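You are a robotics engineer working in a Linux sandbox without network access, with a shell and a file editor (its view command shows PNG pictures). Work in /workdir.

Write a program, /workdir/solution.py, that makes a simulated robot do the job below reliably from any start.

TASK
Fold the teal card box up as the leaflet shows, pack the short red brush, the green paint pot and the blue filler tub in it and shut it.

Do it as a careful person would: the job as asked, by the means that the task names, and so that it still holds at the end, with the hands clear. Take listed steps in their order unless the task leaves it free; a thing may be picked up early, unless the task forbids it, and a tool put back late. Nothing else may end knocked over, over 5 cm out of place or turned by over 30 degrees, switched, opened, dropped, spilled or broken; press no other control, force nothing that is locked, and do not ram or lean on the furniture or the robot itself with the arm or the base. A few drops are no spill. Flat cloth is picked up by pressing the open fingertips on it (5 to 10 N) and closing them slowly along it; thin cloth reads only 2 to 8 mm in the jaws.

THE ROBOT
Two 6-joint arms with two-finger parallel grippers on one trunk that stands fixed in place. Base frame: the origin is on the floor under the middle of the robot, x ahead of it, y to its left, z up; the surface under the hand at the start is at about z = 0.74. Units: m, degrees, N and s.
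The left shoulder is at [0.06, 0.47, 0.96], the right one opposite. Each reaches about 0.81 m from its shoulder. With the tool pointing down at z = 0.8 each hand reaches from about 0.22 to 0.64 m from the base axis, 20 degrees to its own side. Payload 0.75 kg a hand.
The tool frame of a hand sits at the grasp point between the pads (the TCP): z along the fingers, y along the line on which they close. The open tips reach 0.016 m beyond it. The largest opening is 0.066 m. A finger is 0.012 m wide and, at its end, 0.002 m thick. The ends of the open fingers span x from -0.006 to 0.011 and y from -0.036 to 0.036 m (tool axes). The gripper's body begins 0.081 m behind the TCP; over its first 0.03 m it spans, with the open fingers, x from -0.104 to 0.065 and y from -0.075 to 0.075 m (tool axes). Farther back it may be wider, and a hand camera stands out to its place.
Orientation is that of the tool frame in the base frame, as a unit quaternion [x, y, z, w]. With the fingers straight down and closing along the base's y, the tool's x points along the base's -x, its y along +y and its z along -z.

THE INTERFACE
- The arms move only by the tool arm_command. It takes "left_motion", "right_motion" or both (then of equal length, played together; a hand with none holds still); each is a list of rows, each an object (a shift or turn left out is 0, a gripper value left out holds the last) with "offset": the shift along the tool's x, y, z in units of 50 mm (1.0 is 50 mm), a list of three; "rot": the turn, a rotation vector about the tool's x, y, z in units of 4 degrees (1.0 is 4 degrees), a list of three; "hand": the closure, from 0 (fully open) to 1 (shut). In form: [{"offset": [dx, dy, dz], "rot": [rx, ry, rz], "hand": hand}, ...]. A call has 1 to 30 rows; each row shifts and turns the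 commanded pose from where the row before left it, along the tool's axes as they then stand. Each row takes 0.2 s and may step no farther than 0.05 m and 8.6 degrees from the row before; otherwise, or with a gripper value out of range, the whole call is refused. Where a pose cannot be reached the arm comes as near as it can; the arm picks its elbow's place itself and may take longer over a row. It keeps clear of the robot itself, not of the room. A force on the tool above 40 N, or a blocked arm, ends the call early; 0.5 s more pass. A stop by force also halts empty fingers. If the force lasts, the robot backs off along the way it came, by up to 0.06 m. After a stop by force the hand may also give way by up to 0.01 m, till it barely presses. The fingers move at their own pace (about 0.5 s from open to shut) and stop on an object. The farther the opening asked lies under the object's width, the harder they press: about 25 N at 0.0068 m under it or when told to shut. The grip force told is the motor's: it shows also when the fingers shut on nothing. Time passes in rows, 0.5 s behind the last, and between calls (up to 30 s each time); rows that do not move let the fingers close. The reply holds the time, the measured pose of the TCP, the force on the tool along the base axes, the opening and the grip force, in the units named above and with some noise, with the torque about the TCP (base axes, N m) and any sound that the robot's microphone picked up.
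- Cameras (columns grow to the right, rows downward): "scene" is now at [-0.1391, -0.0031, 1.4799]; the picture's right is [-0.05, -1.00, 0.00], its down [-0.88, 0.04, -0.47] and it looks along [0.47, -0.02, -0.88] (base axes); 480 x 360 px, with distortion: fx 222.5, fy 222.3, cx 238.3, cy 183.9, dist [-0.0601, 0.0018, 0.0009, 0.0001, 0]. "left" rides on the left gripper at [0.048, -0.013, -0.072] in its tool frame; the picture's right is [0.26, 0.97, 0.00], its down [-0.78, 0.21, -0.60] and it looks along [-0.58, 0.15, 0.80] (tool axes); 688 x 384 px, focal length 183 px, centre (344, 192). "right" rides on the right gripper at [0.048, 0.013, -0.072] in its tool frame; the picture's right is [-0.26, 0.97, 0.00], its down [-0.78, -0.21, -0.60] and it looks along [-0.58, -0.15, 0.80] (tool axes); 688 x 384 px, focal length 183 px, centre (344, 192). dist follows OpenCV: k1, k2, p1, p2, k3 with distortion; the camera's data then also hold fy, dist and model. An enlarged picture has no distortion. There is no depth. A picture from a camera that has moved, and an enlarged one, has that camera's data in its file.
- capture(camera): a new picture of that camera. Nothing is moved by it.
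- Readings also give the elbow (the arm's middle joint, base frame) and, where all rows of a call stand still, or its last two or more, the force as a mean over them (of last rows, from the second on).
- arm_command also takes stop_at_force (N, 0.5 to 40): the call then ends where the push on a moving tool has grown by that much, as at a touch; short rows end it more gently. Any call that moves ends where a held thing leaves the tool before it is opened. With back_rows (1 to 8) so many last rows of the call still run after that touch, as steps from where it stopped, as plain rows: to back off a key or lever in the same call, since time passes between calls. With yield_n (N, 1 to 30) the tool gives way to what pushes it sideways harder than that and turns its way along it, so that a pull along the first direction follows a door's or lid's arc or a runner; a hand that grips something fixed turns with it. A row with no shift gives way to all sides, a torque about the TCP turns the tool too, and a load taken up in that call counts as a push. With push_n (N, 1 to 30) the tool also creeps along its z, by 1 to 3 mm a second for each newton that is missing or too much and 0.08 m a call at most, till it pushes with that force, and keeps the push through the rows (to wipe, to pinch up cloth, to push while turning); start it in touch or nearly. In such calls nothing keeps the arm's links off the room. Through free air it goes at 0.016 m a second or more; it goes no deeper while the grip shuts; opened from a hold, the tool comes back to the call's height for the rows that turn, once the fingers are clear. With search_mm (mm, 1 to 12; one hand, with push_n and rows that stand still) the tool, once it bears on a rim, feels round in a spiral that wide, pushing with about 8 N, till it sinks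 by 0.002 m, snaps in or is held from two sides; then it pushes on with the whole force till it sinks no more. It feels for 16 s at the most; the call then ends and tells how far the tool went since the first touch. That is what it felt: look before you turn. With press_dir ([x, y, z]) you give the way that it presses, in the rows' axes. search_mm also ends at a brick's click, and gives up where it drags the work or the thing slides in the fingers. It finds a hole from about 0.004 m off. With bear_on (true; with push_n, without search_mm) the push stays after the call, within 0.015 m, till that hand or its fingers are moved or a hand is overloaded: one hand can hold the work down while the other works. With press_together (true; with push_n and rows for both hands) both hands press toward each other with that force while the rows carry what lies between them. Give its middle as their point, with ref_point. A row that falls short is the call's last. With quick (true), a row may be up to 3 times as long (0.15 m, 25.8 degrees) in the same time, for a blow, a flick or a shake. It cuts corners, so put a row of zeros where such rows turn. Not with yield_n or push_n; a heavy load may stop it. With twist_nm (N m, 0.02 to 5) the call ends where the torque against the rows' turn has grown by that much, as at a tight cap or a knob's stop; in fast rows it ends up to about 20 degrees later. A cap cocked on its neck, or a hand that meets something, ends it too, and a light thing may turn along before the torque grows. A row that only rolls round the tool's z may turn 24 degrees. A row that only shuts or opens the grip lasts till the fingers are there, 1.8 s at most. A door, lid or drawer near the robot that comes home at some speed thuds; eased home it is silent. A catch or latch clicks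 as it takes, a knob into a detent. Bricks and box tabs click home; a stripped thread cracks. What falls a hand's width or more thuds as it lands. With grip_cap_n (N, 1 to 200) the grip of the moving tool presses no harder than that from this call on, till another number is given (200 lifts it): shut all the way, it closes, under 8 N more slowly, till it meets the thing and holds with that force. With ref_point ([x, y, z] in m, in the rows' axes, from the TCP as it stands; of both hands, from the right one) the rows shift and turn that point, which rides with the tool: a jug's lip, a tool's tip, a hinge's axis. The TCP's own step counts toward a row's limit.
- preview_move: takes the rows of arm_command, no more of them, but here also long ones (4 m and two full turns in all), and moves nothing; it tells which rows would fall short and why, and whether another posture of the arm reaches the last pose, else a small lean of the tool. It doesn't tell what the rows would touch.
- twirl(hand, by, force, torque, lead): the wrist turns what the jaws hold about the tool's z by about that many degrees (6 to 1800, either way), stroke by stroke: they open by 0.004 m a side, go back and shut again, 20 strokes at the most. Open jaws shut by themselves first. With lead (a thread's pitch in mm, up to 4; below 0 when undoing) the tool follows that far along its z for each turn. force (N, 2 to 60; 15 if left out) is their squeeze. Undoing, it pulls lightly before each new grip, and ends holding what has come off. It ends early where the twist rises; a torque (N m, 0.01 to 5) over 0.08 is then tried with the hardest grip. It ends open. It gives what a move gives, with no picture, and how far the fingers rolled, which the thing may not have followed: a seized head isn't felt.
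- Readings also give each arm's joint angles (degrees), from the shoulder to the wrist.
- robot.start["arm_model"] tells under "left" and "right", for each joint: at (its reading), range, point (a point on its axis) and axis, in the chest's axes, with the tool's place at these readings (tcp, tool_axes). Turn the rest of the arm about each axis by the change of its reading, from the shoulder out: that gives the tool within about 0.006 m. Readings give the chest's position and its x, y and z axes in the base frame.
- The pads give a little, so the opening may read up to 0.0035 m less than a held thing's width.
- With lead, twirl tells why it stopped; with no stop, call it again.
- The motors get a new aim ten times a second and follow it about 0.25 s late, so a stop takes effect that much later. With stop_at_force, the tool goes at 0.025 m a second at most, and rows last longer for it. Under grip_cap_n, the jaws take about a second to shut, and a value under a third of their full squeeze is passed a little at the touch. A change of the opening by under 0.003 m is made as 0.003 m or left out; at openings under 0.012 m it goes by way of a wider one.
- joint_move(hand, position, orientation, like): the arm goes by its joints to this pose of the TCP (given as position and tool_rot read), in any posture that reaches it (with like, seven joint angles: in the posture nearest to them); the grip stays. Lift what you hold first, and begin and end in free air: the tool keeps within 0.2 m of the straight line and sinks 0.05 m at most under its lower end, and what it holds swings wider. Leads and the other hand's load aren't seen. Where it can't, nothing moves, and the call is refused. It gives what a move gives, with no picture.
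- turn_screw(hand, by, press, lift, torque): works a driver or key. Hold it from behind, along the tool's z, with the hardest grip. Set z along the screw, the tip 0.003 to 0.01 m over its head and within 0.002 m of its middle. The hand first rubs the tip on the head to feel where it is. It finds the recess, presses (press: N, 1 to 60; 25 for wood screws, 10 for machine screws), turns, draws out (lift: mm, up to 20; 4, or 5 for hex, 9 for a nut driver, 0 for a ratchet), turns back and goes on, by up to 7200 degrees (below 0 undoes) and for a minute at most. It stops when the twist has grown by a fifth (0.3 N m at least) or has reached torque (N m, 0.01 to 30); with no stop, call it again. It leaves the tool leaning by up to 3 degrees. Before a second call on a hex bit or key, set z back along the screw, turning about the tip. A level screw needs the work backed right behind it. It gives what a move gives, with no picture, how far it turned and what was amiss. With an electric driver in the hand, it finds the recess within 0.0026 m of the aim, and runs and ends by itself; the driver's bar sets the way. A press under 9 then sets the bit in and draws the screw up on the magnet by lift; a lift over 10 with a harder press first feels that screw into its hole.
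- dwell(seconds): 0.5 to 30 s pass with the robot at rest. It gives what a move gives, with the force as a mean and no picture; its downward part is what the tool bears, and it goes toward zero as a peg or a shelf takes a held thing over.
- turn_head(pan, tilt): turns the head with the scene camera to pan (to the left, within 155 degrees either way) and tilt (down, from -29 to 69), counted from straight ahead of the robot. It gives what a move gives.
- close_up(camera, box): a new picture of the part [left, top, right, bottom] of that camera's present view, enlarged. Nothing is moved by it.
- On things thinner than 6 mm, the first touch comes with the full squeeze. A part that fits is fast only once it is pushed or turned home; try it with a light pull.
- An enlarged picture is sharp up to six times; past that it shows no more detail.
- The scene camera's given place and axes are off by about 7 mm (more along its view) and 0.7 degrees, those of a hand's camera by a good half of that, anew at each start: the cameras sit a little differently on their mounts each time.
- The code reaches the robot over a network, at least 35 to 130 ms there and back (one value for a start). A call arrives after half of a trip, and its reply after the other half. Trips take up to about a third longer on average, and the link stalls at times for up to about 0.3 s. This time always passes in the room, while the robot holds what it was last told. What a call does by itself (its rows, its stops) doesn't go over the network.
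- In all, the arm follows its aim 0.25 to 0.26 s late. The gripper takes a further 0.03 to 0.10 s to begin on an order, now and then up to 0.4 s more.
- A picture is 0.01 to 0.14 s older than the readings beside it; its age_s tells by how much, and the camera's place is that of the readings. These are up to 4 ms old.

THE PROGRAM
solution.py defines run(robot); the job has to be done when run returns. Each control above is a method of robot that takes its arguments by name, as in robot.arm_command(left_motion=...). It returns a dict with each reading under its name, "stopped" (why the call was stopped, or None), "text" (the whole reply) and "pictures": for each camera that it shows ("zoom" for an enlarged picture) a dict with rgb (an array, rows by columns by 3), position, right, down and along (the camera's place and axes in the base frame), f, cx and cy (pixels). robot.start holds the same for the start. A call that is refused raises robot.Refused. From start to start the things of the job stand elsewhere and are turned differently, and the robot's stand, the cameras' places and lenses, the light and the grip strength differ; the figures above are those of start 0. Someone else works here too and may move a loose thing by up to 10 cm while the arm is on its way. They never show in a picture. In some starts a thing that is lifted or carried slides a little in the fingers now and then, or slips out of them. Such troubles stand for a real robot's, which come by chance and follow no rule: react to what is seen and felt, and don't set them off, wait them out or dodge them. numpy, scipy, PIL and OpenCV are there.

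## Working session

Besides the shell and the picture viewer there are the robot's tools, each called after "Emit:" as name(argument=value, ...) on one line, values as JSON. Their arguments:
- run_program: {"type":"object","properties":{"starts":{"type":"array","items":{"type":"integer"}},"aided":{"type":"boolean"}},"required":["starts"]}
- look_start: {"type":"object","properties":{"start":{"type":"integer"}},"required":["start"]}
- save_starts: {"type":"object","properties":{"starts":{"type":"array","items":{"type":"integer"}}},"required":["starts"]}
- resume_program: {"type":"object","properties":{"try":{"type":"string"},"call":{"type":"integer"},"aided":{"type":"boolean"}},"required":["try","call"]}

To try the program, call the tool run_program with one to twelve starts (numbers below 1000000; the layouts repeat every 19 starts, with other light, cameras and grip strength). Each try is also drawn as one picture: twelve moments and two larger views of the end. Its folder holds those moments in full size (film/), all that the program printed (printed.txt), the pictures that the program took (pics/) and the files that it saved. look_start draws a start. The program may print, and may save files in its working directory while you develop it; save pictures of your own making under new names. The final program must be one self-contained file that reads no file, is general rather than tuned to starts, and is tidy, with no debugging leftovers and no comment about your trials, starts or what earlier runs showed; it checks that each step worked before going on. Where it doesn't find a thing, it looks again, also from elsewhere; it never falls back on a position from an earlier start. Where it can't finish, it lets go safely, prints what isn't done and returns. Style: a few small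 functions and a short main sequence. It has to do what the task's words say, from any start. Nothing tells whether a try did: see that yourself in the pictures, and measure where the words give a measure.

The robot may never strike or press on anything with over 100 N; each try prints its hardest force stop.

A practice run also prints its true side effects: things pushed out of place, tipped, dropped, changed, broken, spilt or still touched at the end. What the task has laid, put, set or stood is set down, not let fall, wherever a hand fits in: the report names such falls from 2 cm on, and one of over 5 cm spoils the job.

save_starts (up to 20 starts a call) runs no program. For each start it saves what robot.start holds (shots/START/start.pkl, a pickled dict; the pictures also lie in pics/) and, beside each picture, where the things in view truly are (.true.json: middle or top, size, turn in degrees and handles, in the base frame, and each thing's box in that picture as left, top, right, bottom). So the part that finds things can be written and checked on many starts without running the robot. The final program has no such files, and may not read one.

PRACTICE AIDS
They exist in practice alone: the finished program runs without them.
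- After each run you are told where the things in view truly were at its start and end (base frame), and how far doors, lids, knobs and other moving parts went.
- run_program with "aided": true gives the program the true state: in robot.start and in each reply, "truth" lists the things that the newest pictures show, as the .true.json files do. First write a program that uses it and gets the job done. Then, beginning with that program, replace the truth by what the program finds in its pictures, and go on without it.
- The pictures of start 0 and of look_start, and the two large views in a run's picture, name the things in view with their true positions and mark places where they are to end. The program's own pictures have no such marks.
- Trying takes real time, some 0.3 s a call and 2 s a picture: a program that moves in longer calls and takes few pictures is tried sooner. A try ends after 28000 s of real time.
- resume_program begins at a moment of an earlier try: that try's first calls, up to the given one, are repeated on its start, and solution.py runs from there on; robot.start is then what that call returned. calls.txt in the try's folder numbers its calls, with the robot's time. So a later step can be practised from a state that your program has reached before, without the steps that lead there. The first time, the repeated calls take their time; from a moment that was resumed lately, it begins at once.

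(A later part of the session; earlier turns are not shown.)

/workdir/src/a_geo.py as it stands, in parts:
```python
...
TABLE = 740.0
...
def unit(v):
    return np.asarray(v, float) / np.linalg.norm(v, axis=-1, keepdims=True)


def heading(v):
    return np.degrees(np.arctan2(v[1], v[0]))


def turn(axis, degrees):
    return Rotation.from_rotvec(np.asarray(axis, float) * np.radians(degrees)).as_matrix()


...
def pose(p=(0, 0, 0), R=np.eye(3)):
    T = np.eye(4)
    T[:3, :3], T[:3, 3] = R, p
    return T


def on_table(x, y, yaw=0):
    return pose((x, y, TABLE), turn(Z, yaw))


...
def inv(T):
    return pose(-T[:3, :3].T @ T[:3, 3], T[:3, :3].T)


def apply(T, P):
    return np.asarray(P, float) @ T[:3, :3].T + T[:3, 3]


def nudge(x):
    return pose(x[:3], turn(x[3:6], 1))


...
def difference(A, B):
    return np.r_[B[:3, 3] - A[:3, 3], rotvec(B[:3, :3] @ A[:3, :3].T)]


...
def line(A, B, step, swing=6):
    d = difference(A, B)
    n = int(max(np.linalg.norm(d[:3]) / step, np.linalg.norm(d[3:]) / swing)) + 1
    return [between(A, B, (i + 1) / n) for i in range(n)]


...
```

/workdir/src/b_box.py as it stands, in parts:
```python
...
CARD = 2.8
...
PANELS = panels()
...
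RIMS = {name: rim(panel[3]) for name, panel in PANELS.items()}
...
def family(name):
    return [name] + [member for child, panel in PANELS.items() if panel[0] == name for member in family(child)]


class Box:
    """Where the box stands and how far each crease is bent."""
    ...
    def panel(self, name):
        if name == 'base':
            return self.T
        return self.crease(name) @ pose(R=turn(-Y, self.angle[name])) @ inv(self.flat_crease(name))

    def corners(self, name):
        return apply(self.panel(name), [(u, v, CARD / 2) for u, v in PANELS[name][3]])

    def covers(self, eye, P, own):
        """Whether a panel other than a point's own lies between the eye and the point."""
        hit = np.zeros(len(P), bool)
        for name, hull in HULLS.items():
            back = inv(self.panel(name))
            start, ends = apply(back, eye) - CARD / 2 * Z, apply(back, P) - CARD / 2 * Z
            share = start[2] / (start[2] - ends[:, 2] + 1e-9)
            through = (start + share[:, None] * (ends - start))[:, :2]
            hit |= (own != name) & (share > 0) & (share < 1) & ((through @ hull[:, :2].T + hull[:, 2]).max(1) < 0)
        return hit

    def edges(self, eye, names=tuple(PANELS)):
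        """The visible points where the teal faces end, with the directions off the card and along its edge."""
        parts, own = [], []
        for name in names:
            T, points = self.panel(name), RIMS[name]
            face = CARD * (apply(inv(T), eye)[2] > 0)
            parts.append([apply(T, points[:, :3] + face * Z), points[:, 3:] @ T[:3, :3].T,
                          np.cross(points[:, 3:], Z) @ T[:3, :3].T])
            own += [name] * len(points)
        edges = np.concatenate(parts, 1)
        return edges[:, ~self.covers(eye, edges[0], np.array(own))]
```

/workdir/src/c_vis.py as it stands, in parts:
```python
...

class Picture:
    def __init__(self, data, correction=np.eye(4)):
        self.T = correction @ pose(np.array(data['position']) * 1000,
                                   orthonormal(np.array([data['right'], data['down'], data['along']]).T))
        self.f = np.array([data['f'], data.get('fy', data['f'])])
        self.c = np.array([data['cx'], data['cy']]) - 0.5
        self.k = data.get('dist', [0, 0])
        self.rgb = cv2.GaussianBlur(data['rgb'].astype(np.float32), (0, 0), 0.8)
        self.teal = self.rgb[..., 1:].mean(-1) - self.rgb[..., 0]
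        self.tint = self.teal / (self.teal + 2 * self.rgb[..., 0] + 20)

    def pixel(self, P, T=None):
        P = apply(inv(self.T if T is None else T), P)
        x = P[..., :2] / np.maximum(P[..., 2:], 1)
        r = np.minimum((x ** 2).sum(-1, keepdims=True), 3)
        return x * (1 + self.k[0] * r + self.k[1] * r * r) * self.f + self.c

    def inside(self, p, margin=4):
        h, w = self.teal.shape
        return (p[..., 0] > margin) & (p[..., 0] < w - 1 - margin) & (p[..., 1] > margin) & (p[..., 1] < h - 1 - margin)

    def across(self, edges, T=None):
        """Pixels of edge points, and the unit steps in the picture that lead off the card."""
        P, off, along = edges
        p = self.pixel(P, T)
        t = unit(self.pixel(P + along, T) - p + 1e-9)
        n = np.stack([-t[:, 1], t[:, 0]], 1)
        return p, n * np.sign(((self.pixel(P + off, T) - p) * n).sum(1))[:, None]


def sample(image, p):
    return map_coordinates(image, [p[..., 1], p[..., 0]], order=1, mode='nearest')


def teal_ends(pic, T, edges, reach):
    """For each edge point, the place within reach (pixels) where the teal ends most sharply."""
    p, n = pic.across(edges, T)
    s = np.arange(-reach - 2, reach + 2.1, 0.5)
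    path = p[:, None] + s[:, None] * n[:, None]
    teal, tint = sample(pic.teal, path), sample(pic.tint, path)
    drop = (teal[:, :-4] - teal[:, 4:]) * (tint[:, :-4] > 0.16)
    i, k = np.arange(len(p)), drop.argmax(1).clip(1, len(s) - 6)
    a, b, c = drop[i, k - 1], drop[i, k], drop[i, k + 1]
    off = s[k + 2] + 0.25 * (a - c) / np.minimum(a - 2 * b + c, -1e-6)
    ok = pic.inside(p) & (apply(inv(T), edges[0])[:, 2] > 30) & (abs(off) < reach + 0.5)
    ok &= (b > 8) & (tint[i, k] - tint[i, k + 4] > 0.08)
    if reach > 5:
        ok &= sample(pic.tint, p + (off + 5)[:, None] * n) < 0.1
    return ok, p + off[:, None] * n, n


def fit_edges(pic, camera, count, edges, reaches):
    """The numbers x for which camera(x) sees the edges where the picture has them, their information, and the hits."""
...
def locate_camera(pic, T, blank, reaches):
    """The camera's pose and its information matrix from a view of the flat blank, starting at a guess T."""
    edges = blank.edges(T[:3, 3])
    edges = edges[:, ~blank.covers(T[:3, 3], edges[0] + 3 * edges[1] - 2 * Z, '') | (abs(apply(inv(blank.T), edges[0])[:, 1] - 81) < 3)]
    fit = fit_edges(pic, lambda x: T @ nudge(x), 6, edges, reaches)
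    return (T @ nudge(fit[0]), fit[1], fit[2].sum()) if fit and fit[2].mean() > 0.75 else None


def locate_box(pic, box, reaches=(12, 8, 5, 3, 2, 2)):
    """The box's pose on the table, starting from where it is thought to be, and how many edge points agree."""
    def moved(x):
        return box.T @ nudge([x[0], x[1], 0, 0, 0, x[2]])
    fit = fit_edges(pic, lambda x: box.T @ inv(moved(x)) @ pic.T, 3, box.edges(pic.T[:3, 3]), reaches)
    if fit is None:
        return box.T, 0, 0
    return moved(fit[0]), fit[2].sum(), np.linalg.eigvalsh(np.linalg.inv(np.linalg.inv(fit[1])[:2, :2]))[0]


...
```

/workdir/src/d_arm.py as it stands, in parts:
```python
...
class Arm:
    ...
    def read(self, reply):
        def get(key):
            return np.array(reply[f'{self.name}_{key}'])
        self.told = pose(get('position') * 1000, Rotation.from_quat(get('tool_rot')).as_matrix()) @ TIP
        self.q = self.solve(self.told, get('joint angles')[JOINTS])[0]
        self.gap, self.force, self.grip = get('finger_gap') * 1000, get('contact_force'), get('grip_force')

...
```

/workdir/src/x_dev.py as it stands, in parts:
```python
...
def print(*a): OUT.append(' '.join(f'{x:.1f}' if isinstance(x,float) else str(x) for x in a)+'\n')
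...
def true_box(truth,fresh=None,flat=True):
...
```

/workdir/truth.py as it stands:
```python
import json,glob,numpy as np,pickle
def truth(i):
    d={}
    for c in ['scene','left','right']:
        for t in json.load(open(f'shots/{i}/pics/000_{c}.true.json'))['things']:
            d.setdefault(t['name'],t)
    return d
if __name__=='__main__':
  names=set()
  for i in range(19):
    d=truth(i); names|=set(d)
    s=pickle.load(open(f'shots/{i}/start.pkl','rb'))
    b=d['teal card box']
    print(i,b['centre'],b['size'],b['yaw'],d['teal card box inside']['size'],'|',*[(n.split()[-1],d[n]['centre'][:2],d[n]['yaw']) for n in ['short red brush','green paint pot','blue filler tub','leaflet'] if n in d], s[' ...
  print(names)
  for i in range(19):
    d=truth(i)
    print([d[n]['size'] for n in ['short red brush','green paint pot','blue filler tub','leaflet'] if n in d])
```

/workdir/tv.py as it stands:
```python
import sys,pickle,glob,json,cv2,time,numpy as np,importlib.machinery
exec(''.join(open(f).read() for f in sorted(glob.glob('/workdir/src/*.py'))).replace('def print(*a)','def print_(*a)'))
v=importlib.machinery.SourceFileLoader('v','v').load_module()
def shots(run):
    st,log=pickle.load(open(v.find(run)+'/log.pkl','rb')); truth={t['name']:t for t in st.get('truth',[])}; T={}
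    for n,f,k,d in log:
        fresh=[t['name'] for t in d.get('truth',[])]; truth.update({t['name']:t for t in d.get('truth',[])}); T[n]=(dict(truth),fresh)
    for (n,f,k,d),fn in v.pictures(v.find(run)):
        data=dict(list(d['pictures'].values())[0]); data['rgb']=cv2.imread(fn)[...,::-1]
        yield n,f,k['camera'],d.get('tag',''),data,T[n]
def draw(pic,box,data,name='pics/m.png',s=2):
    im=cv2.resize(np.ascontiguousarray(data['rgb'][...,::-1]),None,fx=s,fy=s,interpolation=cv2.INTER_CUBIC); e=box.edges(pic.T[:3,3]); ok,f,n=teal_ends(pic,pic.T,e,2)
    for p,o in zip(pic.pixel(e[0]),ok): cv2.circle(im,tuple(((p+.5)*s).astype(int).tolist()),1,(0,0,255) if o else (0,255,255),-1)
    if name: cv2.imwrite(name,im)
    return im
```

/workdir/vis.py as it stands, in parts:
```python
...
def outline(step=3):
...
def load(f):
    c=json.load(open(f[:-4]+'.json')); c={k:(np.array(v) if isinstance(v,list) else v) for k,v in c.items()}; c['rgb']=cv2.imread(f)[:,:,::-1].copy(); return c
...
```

View /workdir/pics/m.png

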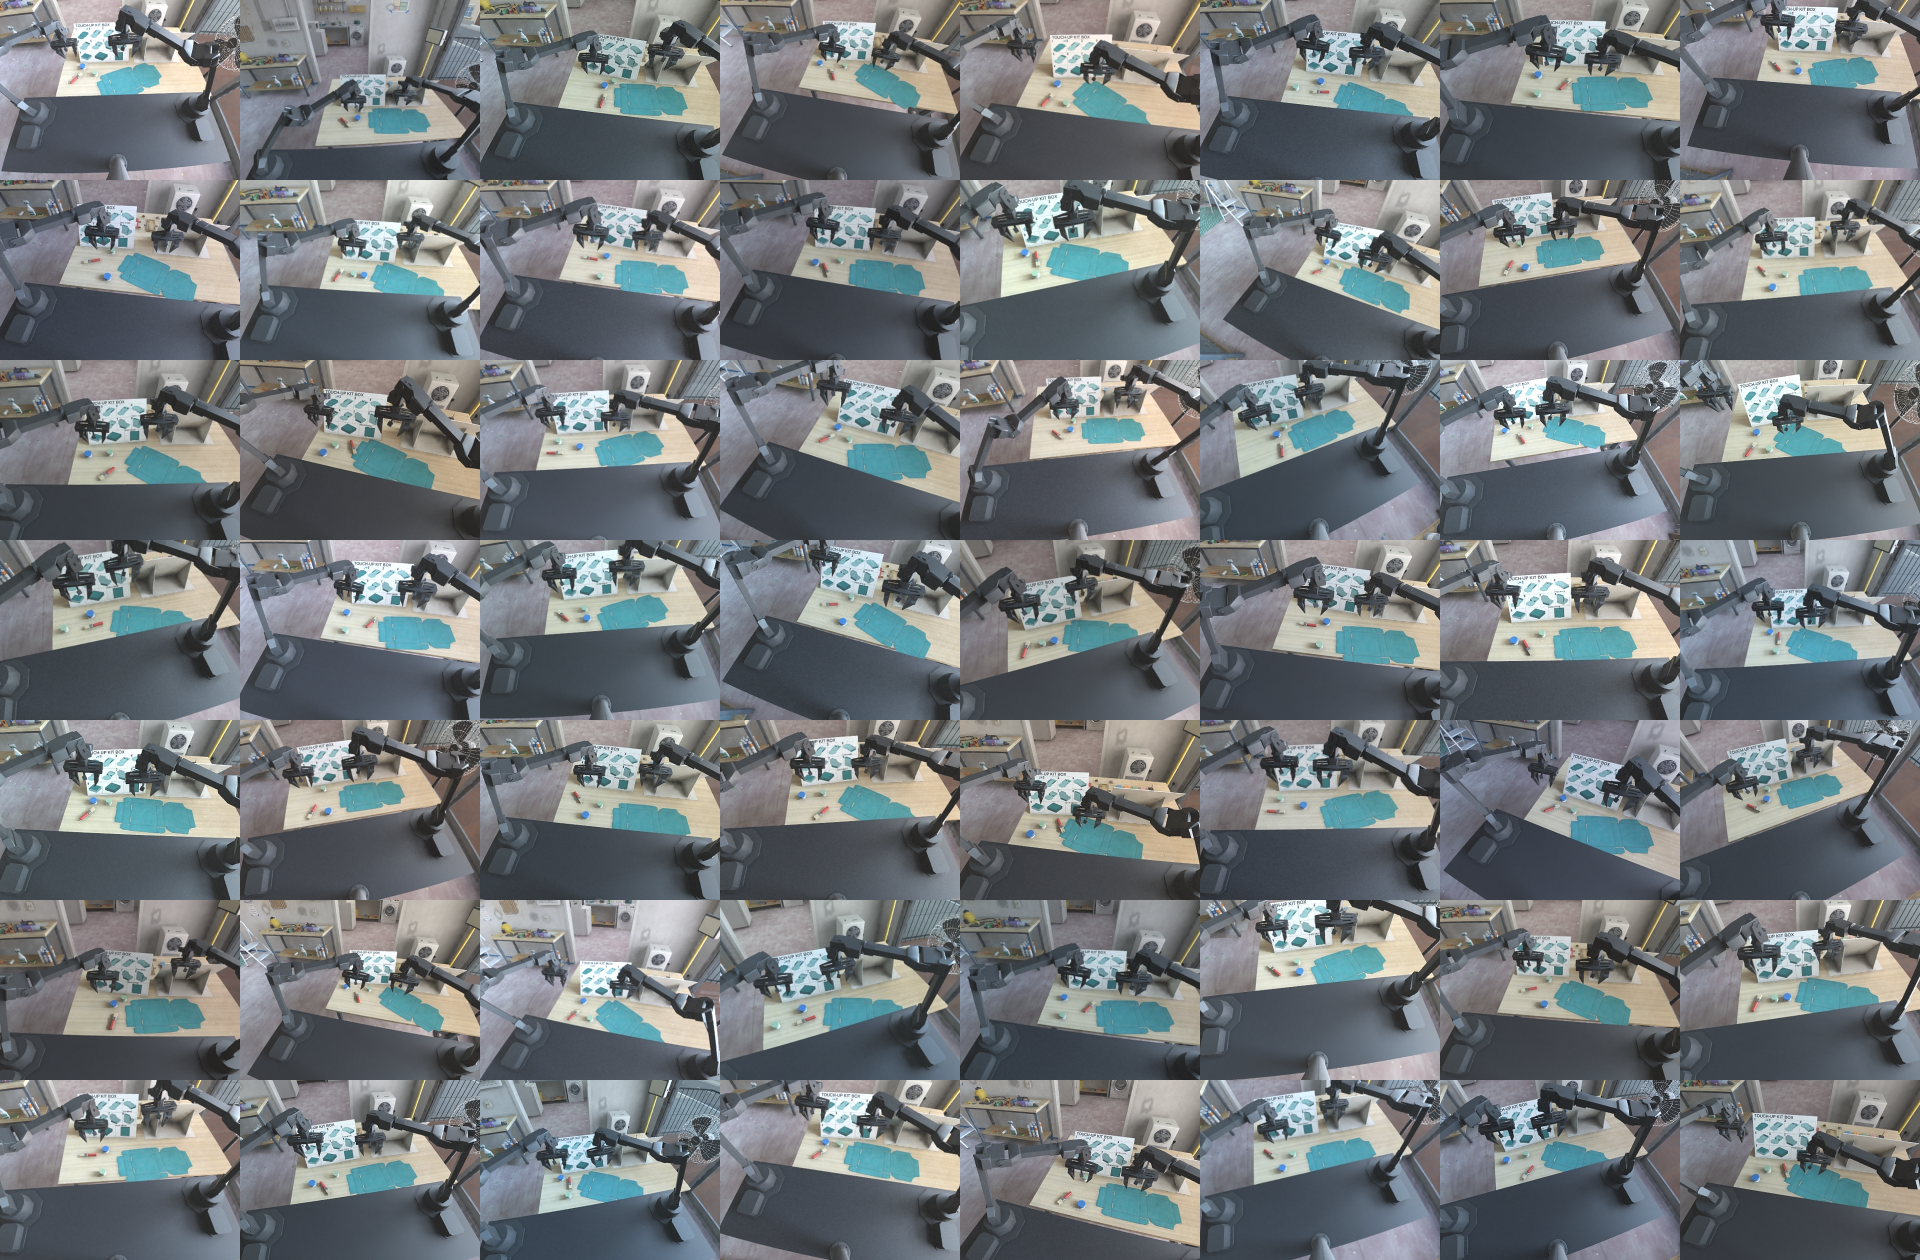

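```bash
cd /workdir && ./o 024 | sed -n 1,40p; python3 - <<'E'
from truth import truth
for i in range(59):
    t=truth(i)
    if 'leaflet' in t and i%19 in (5,9,17,11,15,16,0): print(i,i%19,t['leaflet'])
E
cat runs/043_start0/printed.txt | tail -20
```

```text
[61] dragged box [323.2 -70.    0.3] [-0.   0.   9.8]  | gap 50.0 grip 0.1 err [-0.9 -1.3 -0.5] F [ 2.   1.3 -1.3]
[63] pinned box [323.2 -70.6   0.1] [0.1 0.  9.7]  | gap 57.4 grip 0.0 err [-0.3 -1.9  1.2] F [ -0.1   1.  -21.8]
[65] down box [323.2 -70.6   0.1] [0.1 0.  9.7] fS=0 | gap 61.9 grip 0.0 err [-1.4  0.5 -0. ] F [-2.  -1.8  1.2]
[66] touch box [323.2 -70.6   0.1] [0.1 0.  9.7] fS=0 | gap 65.0 grip 7.0 err [-2.9  1.6  0.6] F [-16.7  -2.3  -0.2]
[67] up box [323.  -70.7   0. ] [0.1 0.1 9.7] fS=58 | gap 63.5 grip 3.8 err [-1.9  1.2  1.4] F [-10.1  -1.2  -7. ]
[68] off box [322.9 -70.8   0. ] [0.1 0.1 9.6] fS=28 | gap 61.9 grip 0.0 err [0.8 0.4 4.1] F [ 1.3  1.2 -1.7]
[71] under box [322.9 -70.8   0. ] [0.1 0.1 9.6] fS=28 | gap 59.0 grip 0.0 err [-1.3  0.8 -0.6] F [ 0.4 -0.2 -0.9]
[72] top 139 box [322.8 -71.1   0.1] [0.1 0.1 9.4] fS=141 | gap 24.7 grip 0.0 err [3.9 0.4 5.5] F [ -1.3   3.  -10.7]
[73] top 142 box [322.8 -71.    0. ] [0.2 0.1 9.4] fS=145 | gap 24.1 grip 0.1 err [ 5.9  0.5 10. ] F [-3.   0.8 -9. ]
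[76] rest box [322.8 -70.9   0.2] [0.1 0.1 9.4] fS=95 | gap 24.8 grip 0.1 err [ 0.2 -1.4  0.9] F [ 4.6  4.  -6.7]
[82] gripped box [318.7 -72.    0.1] [0.1 0.1 9.5] fS=91 | gap 2.0 grip 25.1 err [-2.6  2.4 -1.1] F [-0.9 -1.1  2.7]
[87] pinned box [378.3 -73.7  -0. ] [ 0.1  0.1 -6.2]  | gap 57.8 grip 0.0 err [ 0.4 -1.7  1.9] F [ -0.    0.2 -19.8]
[89] down box [378.3 -73.7   0.1] [ 0.1  0.  -6.2] nS=0 | gap 61.7 grip 0.0 err [-2.6 -0.3 -0.3] F [-0.1 -2.2 -0.1]
[90] touch box [378.4 -73.7   0.1] [ 0.1  0.1 -6.1] nS=0 | gap 65.2 grip 8.2 err [ 3.1 -1.6  0. ] F [15.5  4.7 -8.5]
[91] up box [381.5 -73.7   0.1] [ 0.1  0.1 -4.4] nS=10 | gap 61.9 grip 0.1 err [ 30.1 -16.1  -4. ] F [-1.3 -0.4  1.9]
[92] off box [381.5 -73.7   0.1] [ 0.1  0.1 -4.4] nS=10 | gap 61.9 grip 0.0 err [ 0.  -1.3 -0.8] F [0.5 0.1 2. ]
[95] under box [381.5 -73.7   0.1] [ 0.1  0.  -4.4] nS=10 | gap 59.2 grip 0.8 err [ 0.4 -0.1  0.4] F [ 1.6  2.7 -2.7]
[96] top 143 box [382.  -73.6   0. ] [ 0.  -0.1 -4.3] nS=143 | gap 25.0 grip 0.3 err [0.5 3.  6.3] F [  6.1   3.3 -15.5]
[97] top 149 box [382.  -73.5   0. ] [ 0.  -0.1 -4.3] nS=149 | gap 25.0 grip 0.9 err [1.1 2.9 7.6] F [  7.5   7.5 -20.1]
[100] rest box [382.  -73.4   0.1] [ 0.1 -0.  -4.3] nS=94 | gap 24.8 grip 0.1 err [-0.8 -0.2 -0.3] F [ 1.6  3.1 -5.9]
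[106] gripped box [381.7 -73.7   0.1] [ 0.1 -0.1 -4.2] nS=91 | gap 2.0 grip 25.1 err [-2.4 -2.7 -1.6] F [-0.6 -3.6  7.7]
== MARK sides call 109 t 263.5
[111] pinned box [355.6 -23.1   0.1] [ 0.  -0.  -0.5] fF=-41 fB=-42 nF=-40 nB=-40 | gap 40.1 grip 0.0 err [3.1 0.1 1.2] F [ -2.5  -2.3 -16.8]
[113] 40 box [355.6 -23.1   0.1] [ 0.1 -0.  -0.5] fF=44 | gap 43.9 grip 0.4 err [-0.4 -1.9 -0.9] F [-1.3  0.7 -1.9]
[114] top box [355.6 -23.1   0.1] [ 0.1 -0.  -0.5] fF=149 | gap 22.9 grip 0.1 err [3.4 1.9 1.2] F [ 1.2 -2.4 -1.3]
[116] held box [355.6 -23.1   0.1] [ 0.1  0.  -0.5] fF=149 | gap 22.9 grip 0.1 err [3.4 1.9 1.2] F [ 1.2 -2.4 -1.3]
[118] rest box [355.6 -23.2   0.2] [ 0.1 -0.  -0.5] fS=87 | gap 23.0 grip 0.1 err [ 1.   1.6 -1.8] F [-2.3  1.9  5.4]
TEXT 119 left hand out of reach, approached as far as the arm can: row 9 (row 9: the arm would meet the robot's body; short by 0.011 m and 0.0 degrees)
    try: experiment(d)
         ~~~~~~~~~~^^^
  File "solution.py", line 721, in experiment
    for n in ('far front ear','near front ear'): d.look(); d.fold_ear(h,L,n,46)
                                                           ~~~~~~~~~~^^^^^^^^^^
  File "solution.py", line 583, in fold_ear
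    arm.travel(behind(start, 62, 8, 0).T, 62)
    ~~~~~~~~~~^^^^^^^^^^^^^^^^^^^^^^^^^^^^^^^
  File "solution.py", line 375, in travel
    self.follow([Step(P) for P in line(A, up, 20)] + [Step(P, gap) for P in across + line(over, T, 20)])
    ~~~~~~~~~~~^^^^^^^^^^^^^^^^^^^^^^^^^^^^^^^^^^^^^^^^^^^^^^^^^^^^^^^^^^^^^^^^^^^^^^^^^^^^^^^^^^^^^^^^^
  File "solution.py", line 361, in follow
0 0 {'name': 'leaflet', 'centre': [0.644, 0.089, 0.873], 'size': [0.42, 0.193, 0.265], 'yaw': -90.0, 'tilt': 0, 'foot_top_z': [0.74, 1.005], 'box': [145, 45, 259, 126]}
5 5 {'name': 'leaflet', 'centre': [0.606, -0.036, 0.873], 'size': [0.42, 0.193, 0.265], 'yaw': -91.0, 'tilt': 0, 'foot_top_z': [0.74, 1.005], 'box': [212, 61, 329, 154]}
9 9 {'name': 'leaflet', 'centre': [0.592, -0.037, 0.873], 'size': [0.42, 0.193, 0.265], 'yaw': -91.0, 'tilt': 0, 'foot_top_z': [0.74, 1.005], 'box': [204, 78, 323, 165]}
11 11 {'name': 'leaflet', 'centre': [0.621, 0.101, 0.873], 'size': [0.42, 0.193, 0.265], 'yaw': -85.0, 'tilt': 0, 'foot_top_z': [0.74, 1.005], 'box': [188, 50, 313, 141]}
15 15 {'name': 'leaflet', 'centre': [0.626, -0.48, 0.873], 'size': [0.42, 0.193, 0.265], 'yaw': 90.0, 'tilt': 0, 'foot_top_z': [0.74, 1.005], 'box': [281, 87, 413, 157]}
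16 16 {'name': 'leaflet', 'centre': [0.644, 0.006, 0.873], 'size': [0.42, 0.193, 0.265], 'yaw': -85.0, 'tilt': 0, 'foot_top_z': [0.74, 1.005], 'box': [170, 77, 294, 170]}
17 17 {'name': 'leaflet', 'centre': [0.592, 0.241, 0.873], 'size': [0.42, 0.193, 0.265], 'yaw': -86.0, 'tilt': 0, 'foot_top_z': [0.74, 1.005], 'box': [167, 58, 296, 160]}
24 5 {'name': 'leaflet', 'centre': [0.606, -0.036, 0.873], 'size': [0.42, 0.193, 0.265], 'yaw': -91.0, 'tilt': 0, 'foot_top_z': [0.74, 1.005], 'box': [122, 23, 261, 135]}
28 9 {'name': 'leaflet', 'centre': [0.592, -0.037, 0.873], 'size': [0.42, 0.193, 0.265], 'yaw': -91.0, 'tilt': 0, 'foot_top_z': [0.74, 1.005], 'box': [116, 71, 244, 180]}
30 11 {'name': 'leaflet', 'centre': [0.621, 0.101, 0.873], 'size': [0.42, 0.193, 0.265], 'yaw': -85.0, 'tilt': 0, 'foot_top_z': [0.74, 1.005], 'box': [133, 65, 263, 165]}
35 16 {'name': 'leaflet', 'centre': [0.644, 0.006, 0.873], 'size': [0.42, 0.193, 0.265], 'yaw': -85.0, 'tilt': 0, 'foot_top_z': [0.74, 1.005], 'box': [152, 31, 276, 132]}
43 5 {'name': 'leaflet', 'centre': [0.606, -0.036, 0.873], 'size': [0.42, 0.193, 0.265], 'yaw': -91.0, 'tilt': 0, 'foot_top_z': [0.74, 1.005], 'box': [103, 96, 243, 206]}
47 9 {'name': 'leaflet', 'centre': [0.592, -0.037, 0.873], 'size': [0.42, 0.193, 0.265], 'yaw': -91.0, 'tilt': 0, 'foot_top_z': [0.74, 1.005], 'box': [137, 59, 278, 166]}
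53 15 {'name': 'leaflet', 'centre': [0.658, 0.019, 0.873], 'size': [0.42, 0.193, 0.265], 'yaw': -93.0, 'tilt': 0, 'foot_top_z': [0.74, 1.005], 'box': [104, 21, 237, 124]}
54 16 {'name': 'leaflet', 'centre': [0.644, 0.006, 0.873], 'size': [0.42, 0.193, 0.265], 'yaw': -85.0, 'tilt': 0, 'foot_top_z': [0.74, 1.005], 'box': [113, 37, 230, 143]}
```

```bash
cd /workdir && python3 - <<'E'
exec(open('tv.py').read())
from truth import truth
T=[]
for i in (5,9,17,28,36,43):
    st=pickle.load(open(f'shots/{i}/start.pkl','rb')); pic=Picture(st['pictures']['scene']); B=true_box(truth(i))
    fit=locate_camera(pic,pic.T,B,(8,5,3,2,2))
    if fit: print(i,difference(pic.T,fit[0]),fit[2]); pic.T=fit[0]
    s=1.5
    y,x=np.meshgrid(np.arange(500,-500,-s),np.arange(620,200,-s)); p=pic.pixel(np.stack([x,y,x*0+TABLE],-1)).astype(np.float32)
    im=cv2.remap(np.ascontiguousarray(st['pictures']['scene']['rgb'][...,::-1]),p[...,0],p[...,1],cv2.INTER_CUBIC)
    for t in range(-400,501,100): cv2.line(im,(int((500-t)/s),0),(int((500-t)/s),999),(0,0,255) if t==0 else (90,90,90),1)
    for t in (450,500): cv2.line(im,(0,int((620-t)/s)),(999,int((620-t)/s)),(0,0,255) if t==500 else (90,90,90),1)
    cv2.putText(im,str(i),(4,20),0,.7,(0,255,255),2); T.append(im)
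cv2.imwrite('pics/m.png',np.vstack([np.hstack(T[i:i+2]) for i in range(0,6,2)]))
E
```

```text
5 [-2.3  1.3 -8.9 -0.6 -0.8  0. ] 269
9 [ 1.  12.3 -9.2 -0.9 -0.8 -0.4] 304
17 [-9.4 19.2 -8.1 -0.7 -1.2 -0.5] 343
28 [-11.4   9.1   4.9  -0.4   0.2   0.7] 302
36 [-11.   14.5  -1.2  -1.    0.3  -0.4] 309
43 [-3.7  1.7 14.7  0.2 -0.1  0.1] 270
```

View /workdir/pics/m.png

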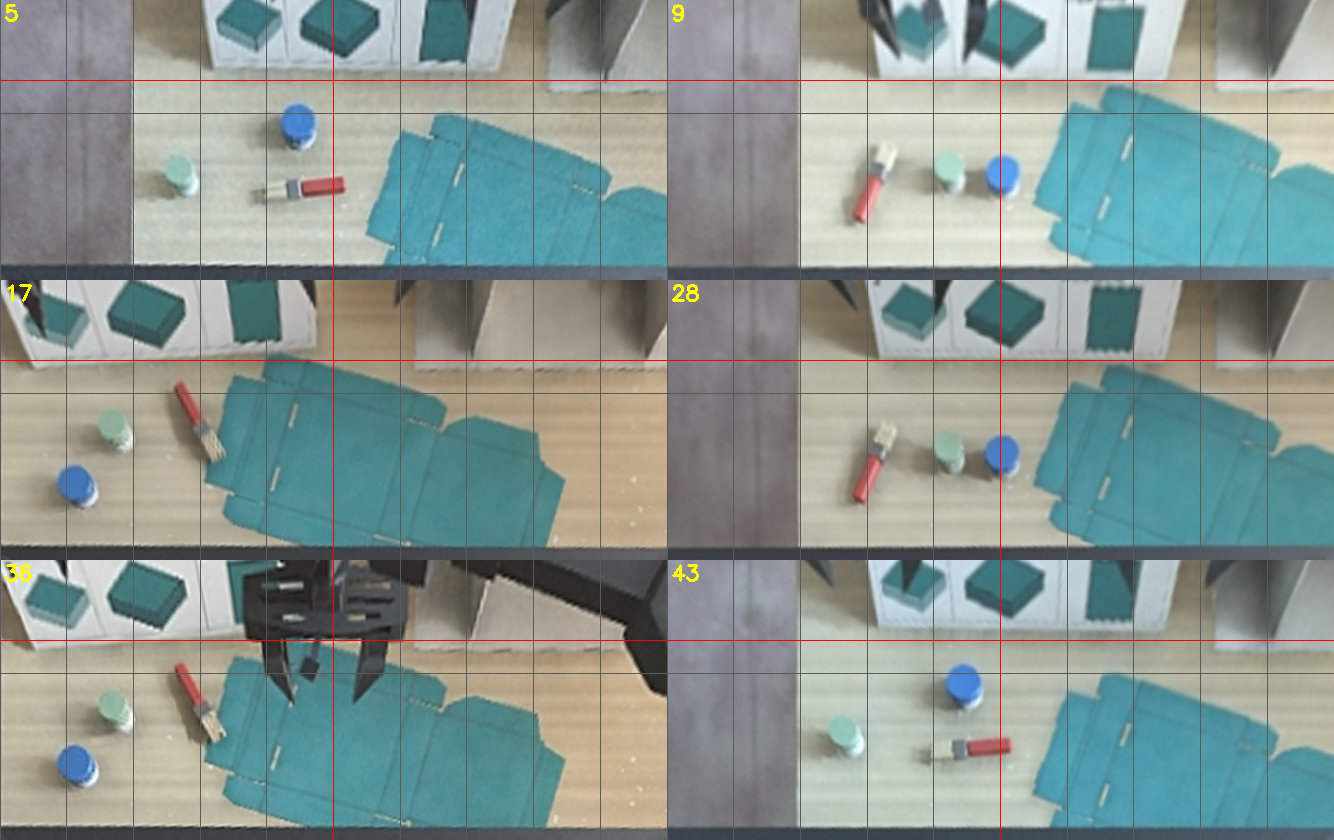

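```bash
cd /workdir && python3 - <<'E'
s=open('src/b_box.py').read()
i=s.index("    def corners(self, name):"); j=s.index("    def covers(")
s=s[:i]+'''    def face(self, name, eye):
        """The frame of that face of a panel which is turned to the eye."""
        T = self.panel(name)
        return T @ pose(CARD * (apply(inv(T), eye)[2] > 0) * Z)

    def outlines(self, eye):
        return [apply(self.face(name, eye), [(u, v, 0) for u, v in panel[3]]) for name, panel in PANELS.items()]

'''+s[j:]
i=s.index("    def edges(")
s=s[:i]+'''    def edges(self, eye, names=tuple(PANELS), cut=False):
        """Visible points where the teal faces end, or on the brown cut, with the ways off the card and along it."""
        parts, own = [], []
        for name in names:
            T, points = raised_face(self, name, eye, cut), RIMS[name]
            parts.append([apply(T, points[:, :3]), points[:, 3:] @ T[:3, :3].T, np.cross(points[:, 3:], Z) @ T[:3, :3].T])
            own += [name] * len(points)
        edges = np.concatenate(parts, 1)
        return edges[:, ~self.covers(eye, edges[0], np.array(own))]

'''.replace("raised_face(self, name, eye, cut)","self.panel(name) @ pose(CARD / 2 * Z) if cut else self.face(name, eye)")
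open('src/b_box.py','w').write(s)

s=open('src/c_vis.py').read()
i=s.index("def locate_box(")
s=s[:i]+'''def plan(pic, centre, half, height=0, step=3):
    """A picture laid onto a level plane: the points of a square grid, and their colours."""
    ticks = np.arange(-(half // step), half // step + 1) * step
    points = np.stack(np.broadcast_arrays(centre[0] + ticks[:, None], centre[1] + ticks, TABLE + height), -1)
    return points, cv2.remap(pic.rgb, pic.pixel(points).astype(np.float32), None, cv2.INTER_LINEAR)


def bare(rgb):
    """Where the light wood of the table shows."""
    warmth = 3 * rgb[..., 0] - 2 * rgb[..., 2]
    return warmth > 0.62 * np.percentile(warmth[rgb[..., 1] > 0], 80)


def card_or_table(rgb):
    """1 for card, -1 for table, and next to nothing for what may hide either."""
    return np.clip((tint(rgb) - 0.1) / 0.1, -0.1, 1) - 0.9 * bare(rgb).astype(np.float32)


def fill(shape, polygons):
    mask = np.zeros(shape, np.float32)
    for polygon in polygons:
        cv2.fillPoly(mask, [np.round(polygon * 16).astype(np.int32)], 1, shift=4)
    return mask


def search_box(pic, box, reach, turns):
    """The pose within reach and turns of the expected one at which the box's silhouette covers the most card."""
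    step, half, eye, expected = 4, 380, pic.T[:3, 3], box.T
    points, rgb = plan(pic, expected[:3, 3], half + reach, 0, step)
    evidence, middle, best = card_or_table(rgb), points[half // step:-(half // step), half // step:-(half // step)], None
    for degrees in turns:
        box.T = expected @ pose(R=turn(Z, degrees))
        shadows = [eye + (P - eye) * (TABLE - eye[2]) / (P[:, 2:] - eye[2]) for P in box.outlines(eye)]
        template = fill((2 * half // step + 1,) * 2, [(P - expected[:3, 3] + half)[:, 1::-1] / step for P in shadows])
        scores = cv2.matchTemplate(evidence, template, cv2.TM_CCORR) / template.sum()
        if best is None or scores.max() > best[0]:
            best = scores.max(), pose(middle.reshape(-1, 3)[scores.argmax()], box.T[:3, :3])
    box.T = expected
    return best[1]


def refine_box(pic, box, guess):
    """How many edge points agree with the picture, and at which pose near a guess they do."""
    def moved(x):
        return guess @ nudge([x[0], x[1], 0, 0, 0, x[2]])
    expected, box.T = box.T, guess
    edges, box.T = box.edges(pic.T[:3, 3]), expected
    fit = fit_edges(pic, lambda x: guess @ inv(moved(x)) @ pic.T, 3, edges, (7, 5, 3, 2, 2))
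    return (fit[2].sum(), moved(fit[0])) if fit else (0, guess)


def locate_box(pic, box, reach=120, turns=range(-30, 31, 3)):
    """Put the box where the picture shows it; False if it doesn't show."""
    near, far = (refine_box(pic, box, guess) for guess in (box.T, search_box(pic, box, reach, turns)))
    hits, T = near if near[0] > 0.95 * far[0] else far
    if hits >= 60:
        box.T = T
    return hits >= 60


def measure(pic, box, name, angles):
    """Set a crease to the angle at which the silhouette and the cut edges fit the picture best."""
    eye, evidence = pic.T[:3, 3], card_or_table(pic.rgb)
    lines = np.clip(cv2.morphologyEx(pic.tint, cv2.MORPH_BLACKHAT, np.ones((7, 7))) / 0.15 - 0.25, -0.25, 1)
    scale = (pic.f[0] / np.linalg.norm(box.T[:3, 3] - eye)) ** 2
    scores = []
    for box.angle[name] in angles:
        P, off, _ = box.edges(eye, family(name), cut=True)
        facing = np.clip((unit(eye - P) * off).sum(1), 0, 1)
        covered = (evidence * fill(evidence.shape, [pic.pixel(P) for P in box.outlines(eye)])).sum() / scale
        scores.append(covered + 16 * facing @ sample(lines, pic.pixel(P)))
    box.angle[name] = angles[np.argmax(scores)]
    return np.array(scores)


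def table_edges(pic):
    """How near to the robot and how far to its left the table is seen to reach."""
    points, rgb = plan(pic, (350, 150), 390)
    wood = cv2.morphologyEx((bare(rgb) | (tint(rgb) > 0.2)).astype(np.uint8), cv2.MORPH_OPEN, np.ones((5, 5)))
    _, labels, stats, _ = cv2.connectedComponentsWithStats(wood)
    table = labels == 1 + stats[1:, cv2.CC_STAT_AREA].argmax()
    x, y = points[:, 0, 0], points[0, :, 1]
    near = np.median(x[table.argmax(0)][(y > -150) & (y < 250)])
    left = np.percentile(y[::-1][table[:, ::-1].argmax(1)][(x > near + 30) & (x < near + 220)], 30)
    return near, left


# ---------------------------------------------------------------- the things to pack

class Thing:
    """One of the things to pack: its size, the colour that marks it and its place in the box."""

    def __init__(self, name, length, width, height, place, colour):
        self.name, self.length, self.width, self.height, self.place, self.colour = name, length, width, height, place, colour
        self.T = None

    def spine(self, T):
        """Points whose circles of the thing's width make up its outline."""
        return apply(T, np.outer(np.linspace(-0.5, 0.5, 7) * (self.length - self.width), X))[:, :2]

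    def find(self, pic, around, reach):
        """Where the thing stands, judged by its coloured lid or handle; None if that isn't seen."""
        step, long = 1.5, self.length > self.width
        points, rgb = plan(pic, around, reach + 70, self.height - 5, step)
        member = np.clip(self.colour(*np.moveaxis(np.log(rgb + 8), -1, 0)), 0, 1)
        _, labels, stats, _ = cv2.connectedComponentsWithStats(
            cv2.morphologyEx((member > 0.5).astype(np.uint8), cv2.MORPH_OPEN, np.ones((5, 5))))
        wanted, found = np.array([19, 60] if long else [self.width] * 2), []
        for label in 1 + np.flatnonzero(stats[1:, cv2.CC_STAT_AREA] * step ** 2 > 500):
            P = points[labels == label]
            spread, axes = np.linalg.eigh(np.cov(P[:, :2].T))
            misfit = abs(np.log(np.sqrt(spread * (12 if long else 16)) / wanted)).max()
            found.append((misfit - member[labels == label].mean() / 3, P.mean(0), heading(axes[:, 1]) * long))
        if not found or min(f[0] for f in found) > 0.15:
            return None
        _, middle, yaw = min(found, key=lambda f: f[0])
        if not long:
            return on_table(*middle[:2])
        ways = [on_table(*middle[:2], yaw + flip) for flip in (0, 180)]
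        return max(ways, key=lambda T: self.bristles(pic, T)) @ pose(30 * X)

    def bristles(self, pic, T):
        """How much a strip beyond the handle's end differs from what lies on both its sides."""
        strips = [pic.pixel(apply(T, [(x, y, self.height / 2) for x in range(34, 80, 3)])) for y in (0, -24, 24)]
        middle, *sides = (np.stack([sample(pic.rgb[..., c], p) for c in range(3)]) for p in strips)
        return np.min([abs(middle - side).sum(0) for side in sides], 0).sum()


def things():
    return [Thing('red brush', 119, 24, 17, (0, -42), lambda r, g, b: (r - np.maximum(g, b)) / 0.4 - 2 * abs(g - b)),
            Thing('blue tub', 50, 50, 28, (36, 16), lambda r, g, b: np.minimum(b - g - 0.12, g - r) / 0.25),
            Thing('green pot', 42, 42, 34, (-36, 16), lambda r, g, b: np.minimum(g - r - 0.04, 2 * (g - b) + 0.1) / 0.2)]


'''
s=s.replace('''class Picture:''','''def tint(rgb):
    teal = rgb[..., 1:].mean(-1) - rgb[..., 0]
    return teal / (teal + 2 * rgb[..., 0] + 20)


class Picture:''').replace("self.tint = self.teal / (self.teal + 2 * self.rgb[..., 0] + 20)","self.tint = tint(self.rgb)").replace('''    teal, tint = sample(pic.teal, path), sample(pic.tint, path)
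    drop = (teal[:, :-4] - teal[:, 4:]) * (tint[:, :-4] > 0.16)''','''    teal, hue = sample(pic.teal, path), sample(pic.tint, path)
    drop = (teal[:, :-4] - teal[:, 4:]) * (hue[:, :-4] > 0.16)''').replace("(tint[i, k] - tint[i, k + 4] > 0.08)","(hue[i, k] - hue[i, k + 4] > 0.08)")
open('src/c_vis.py','w').write(s)
E
cat > ev4.py <<'E'
exec(open('tv.py').read())
from truth import truth
N={'red brush':'short red brush','blue tub':'blue filler tub','green pot':'green paint pot'}
for i in range(59):
    st=pickle.load(open(f'shots/{i}/start.pkl','rb')); tr=truth(i); data=st['pictures']['scene']; pic=Picture(data); B=true_box(tr)
    t=time.time(); b=Box(on_table(380,-100)); ok=locate_box(pic,b,300,range(-180,180,4)); d=difference(B.T,b.T)[[0,1,5]]
    fit=locate_camera(pic,pic.T,B,(8,5,3,2,2))
    if fit: pic.T=fit[0]
    o=[]
    for th in things():
        T=th.find(pic,(400,150),260); q=tr[N[th.name]]
        o.append('NONE' if T is None else f"{(T[:2,3]-np.array(q['centre'][:2])*1000).round()}"+(f" {(heading(T[:3,0])-q['yaw']+90)%180-90:.0f}" if 'brush' in th.name else ''))
    print(i,i%19,ok,d.round(),bool(fit),np.round(table_edges(pic)),*o,f'{time.time()-t:.1f}')
E
python3 ev4.py
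```

```text
0 0 True [ 2.  7. -0.] True [437. 540.] [2. 3.] 2 [2. 7.] [1. 5.] 0.5
1 1 True [ 2. -6.  0.] True [227. 309.] [-4.  4.] -2 [1. 5.] NONE 0.5
2 2 True [-4. -5.  0.] True [221. 489.] [5. 3.] 0 [1. 3.] [-1.  3.] 0.6
3 3 True [-4.  1. -2.] True [224. 519.] [1. 8.] -0 [-1.  8.] NONE 0.5
4 4 True [ -6. -17.  -0.] True [221. 519.] [5. 4.] 2 [3. 7.] [430. -81.] 0.5
5 5 True [-9.  7. -0.] True [224. 540.] [-1.  6.] 1 [2. 3.] [0. 5.] 0.5
6 6 True [12.  7.  0.] True [227. 396.] [ 5. -0.] 2 [1. 5.] [-1.  4.] 0.6
7 7 True [ -7. -11.  -0.] True [221. 436.] [-0.  8.] -0 [-1.  4.] [-1.  4.] 0.5
8 8 True [9. 8. 0.] True [224. 456.] [-2.  6.] -1 [-0.  4.] [2. 3.] 0.5
9 9 True [-11.   5.   0.] True [221. 540.] [5. 3.] 2 [1. 5.] [1. 6.] 0.5
10 10 True [ 1. -3. -1.] True [230. 360.] [-0.  9.] 1 [2. 5.] [-2.  4.] 0.6
11 11 True [ 3. 23.  0.] True [221. 411.] [-3.  5.] -1 [0. 8.] [1. 5.] 0.6
12 12 True [ 8.  4. -0.] True [224. 540.] [-2.  3.] -0 [3. 4.] [1. 6.] 0.5
13 13 True [ 9. -3. -0.] True [221. 540.] [3. 2.] 1 [1. 5.] [1. 5.] 0.6
14 14 True [-0. 12. -0.] True [227. 458.] [-6.  4.] 2 [-1.  5.] [3. 4.] 0.6
15 15 True [ 4. -8.  0.] True [221. 357.] [-3.  1.] -1 [-1.  4.] [-0.  4.] 0.6
16 16 True [8. 6. 0.] True [221. 495.] [-2.  6.] 0 [2. 6.] [3. 4.] 0.6
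17 17 True [-8. -5. -0.] True [461. 540.] [0. 3.] -2 [1. 4.] [2. 5.] 0.5
18 18 True [21. 10.  1.] True [221. 411.] [-3.  3.] -1 [-1.  6.] [1. 8.] 0.6
19 0 True [21. -7. -1.] True [437. 540.] [2. 1.] 1 [2. 5.] [0. 4.] 0.6
20 1 True [-4. 13.  0.] True [224. 315.] [-5.  6.] -3 [0. 7.] NONE 0.6
21 2 True [15. -3.  0.] True [224. 357.] [3. 4.] 1 [2. 4.] [1. 3.] 0.6
22 3 True [22.  8. -1.] True [227. 408.] [1. 6.] 1 [3. 6.] [1. 5.] 0.5
23 4 True [-16.  -5.   0.] True [224. 540.] [5. 2.] 2 [2. 4.] [0. 3.] 0.5
24 5 True [22. -8.  1.] True [224. 420.] [-1.  7.] 0 [2. 4.] [0. 6.] 0.6
25 6 True [1. 3. 1.] True [227. 375.] [3. 2.] 2 [0. 6.] [-1.  6.] 0.5
26 7 True [ 7. -5.  1.] True [221. 360.] [1. 8.] 0 [-1.  4.] [-1.  4.] 0.6
27 8 True [ 6. -3. -0.] True [230. 456.] [-2.  6.] -0 [-1.  4.] [2. 4.] 0.6
28 9 True [ 7. -8. -1.] True [221. 540.] [4. 3.] 2 [1. 5.] [-0.  5.] 0.5
29 10 True [-11.   6.  -0.] True [224. 357.] [-1.  7.] 0 [1. 3.] [-1.  3.] 0.5
30 11 True [-10.   9.  -0.] True [221. 405.] [-3.  3.] -1 [-0.  5.] [-0.  4.] 0.5
31 12 True [-10. -16.  -1.] True [221. 372.] [0. 4.] -0 [4. 4.] [1. 4.] 0.5
32 13 True [ 4. -0.  0.] True [221. 516.] [3. 1.] 1 [-0.  4.] [-0.  3.] 0.6
33 14 True [8. 2. 0.] True [224. 459.] [-6.  6.] 2 [-2.  7.] NONE 0.5
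34 15 True [10. 12.  0.] True [221. 452.] [-3.  3.] -1 [-3.  4.] [-2.  4.] 0.6
35 16 True [-9. 19.  0.] True [224. 540.] [-3.  7.] 0 [1. 7.] [3. 5.] 0.5
36 17 True [17.  3. -0.] True [-40. 540.] [-1.  2.] -1 [1. 4.] [2. 4.] 0.6
37 18 True [-10.  -9.   0.] True [221. 470.] [-3.  3.] -2 [0. 6.] [1. 8.] 0.5
38 0 True [-2. -2. -1.] True [434. 456.] [1. 1.] 2 [1. 4.] [-1.  3.] 0.5
39 1 True [10. -9.  0.] True [227. 309.] [-3.  4.] -1 [1. 4.] [2. 4.] 0.5
40 2 True [-4.  1.  1.] True [218. 360.] [3. 4.] 1 [3. 5.] [4. 4.] 0.5
41 3 True [-6. -7. -0.] True [224. 414.] [1. 9.] 2 [0. 9.] NONE 0.5
42 4 True [ 2. -0. -1.] True [221. 518.] [-49.  29.] 1 [3. 5.] [-1.  4.] 0.5
43 5 True [-9. -2. -0.] True [221. 537.] [-1.  7.] -0 [2. 4.] [1. 7.] 0.5
44 6 True [  0. -13.  -0.] True [233. 357.] [4. 1.] 1 [0. 4.] [-1.  5.] 0.5
45 7 True [5. 5. 0.] True [224. 540.] [-0.  7.] -1 [-1.  4.] [0. 5.] 0.5
46 8 True [ 6.  5. -0.] True [224. 459.] [-2.  7.] 0 [-1.  5.] [4. 5.] 0.5
47 9 True [ 16. -14.   0.] True [221. 540.] [5. 3.] 3 [2. 4.] [1. 4.] 0.5
48 10 True [ 1.  2. -0.] True [227. 360.] [-1.  8.] -0 [1. 5.] [-1.  4.] 0.5
49 11 True [ -1. -13.   0.] True [221. 405.] [-3.  3.] -2 [-1.  4.] [-0.  4.] 0.5
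50 12 True [ -8. -14.  -1.] True [221. 486.] [1. 4.] -1 [3. 4.] [2. 5.] 0.5
51 13 True [-3. -9. -1.] True [224. 540.] [4. 2.] 1 [1. 5.] [2. 5.] 0.5
52 14 True [-10.  -3.  -1.] True [224. 456.] [-5.  4.] 1 [-1.  4.] [2. 3.] 0.5
53 15 True [-6.  1.  1.] True [221. 357.] [-2.  7.] -2 [-2.  6.] [-0.  5.] 0.5
54 16 True [-6. 12. -0.] True [224. 354.] [-2.  5.] 0 [2. 6.] [2. 3.] 0.5
55 17 True [-3.  6.  0.] True [-40. 540.] [-1.  2.] -2 [1. 4.] [1. 3.] 0.5
56 18 True [ 1.  2. -1.] True [221. 408.] [-2.  1.] -0 [-1.  5.] [-1.  6.] 0.6
57 0 True [  6. -11.  -0.] True [434. 540.] [2. 1.] 2 [0. 4.] [-1.  3.] 0.5
58 1 True [1. 4. 0.] True [224. 314.] [-5.  5.] -1 [-0.  6.] NONE 0.5
```

```bash
cd /workdir && python3 - <<'E'
exec(open('tv.py').read())
T=[]
for i in (0,3,5,9,17,45,6,1,50,22,16,44):
    st=pickle.load(open(f'shots/{i}/start.pkl','rb')); pic=Picture(st['pictures']['scene'])
    points,rgb=plan(pic,(350,150),390); rgb=rgb[::-1,::-1][40:220]
    w=3*rgb[...,0]-2*rgb[...,2]; 
    c=np.log(rgb[...,1]+8)-np.log(rgb[...,2]+8)
    im=np.vstack([rgb[...,::-1],np.repeat(np.clip(w*.8,0,255)[...,None],3,2),np.repeat(np.clip(128+c*600,0,255)[...,None],3,2)]).astype(np.uint8); cv2.putText(im,str(i),(4,20),0,.7,(0,255,255),2); T.append(im)
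cv2.imwrite('pics/m.png',np.vstack([np.hstack(T[i:i+6]) for i in range(0,12,6)]))
E
```

```text
(no output)
```

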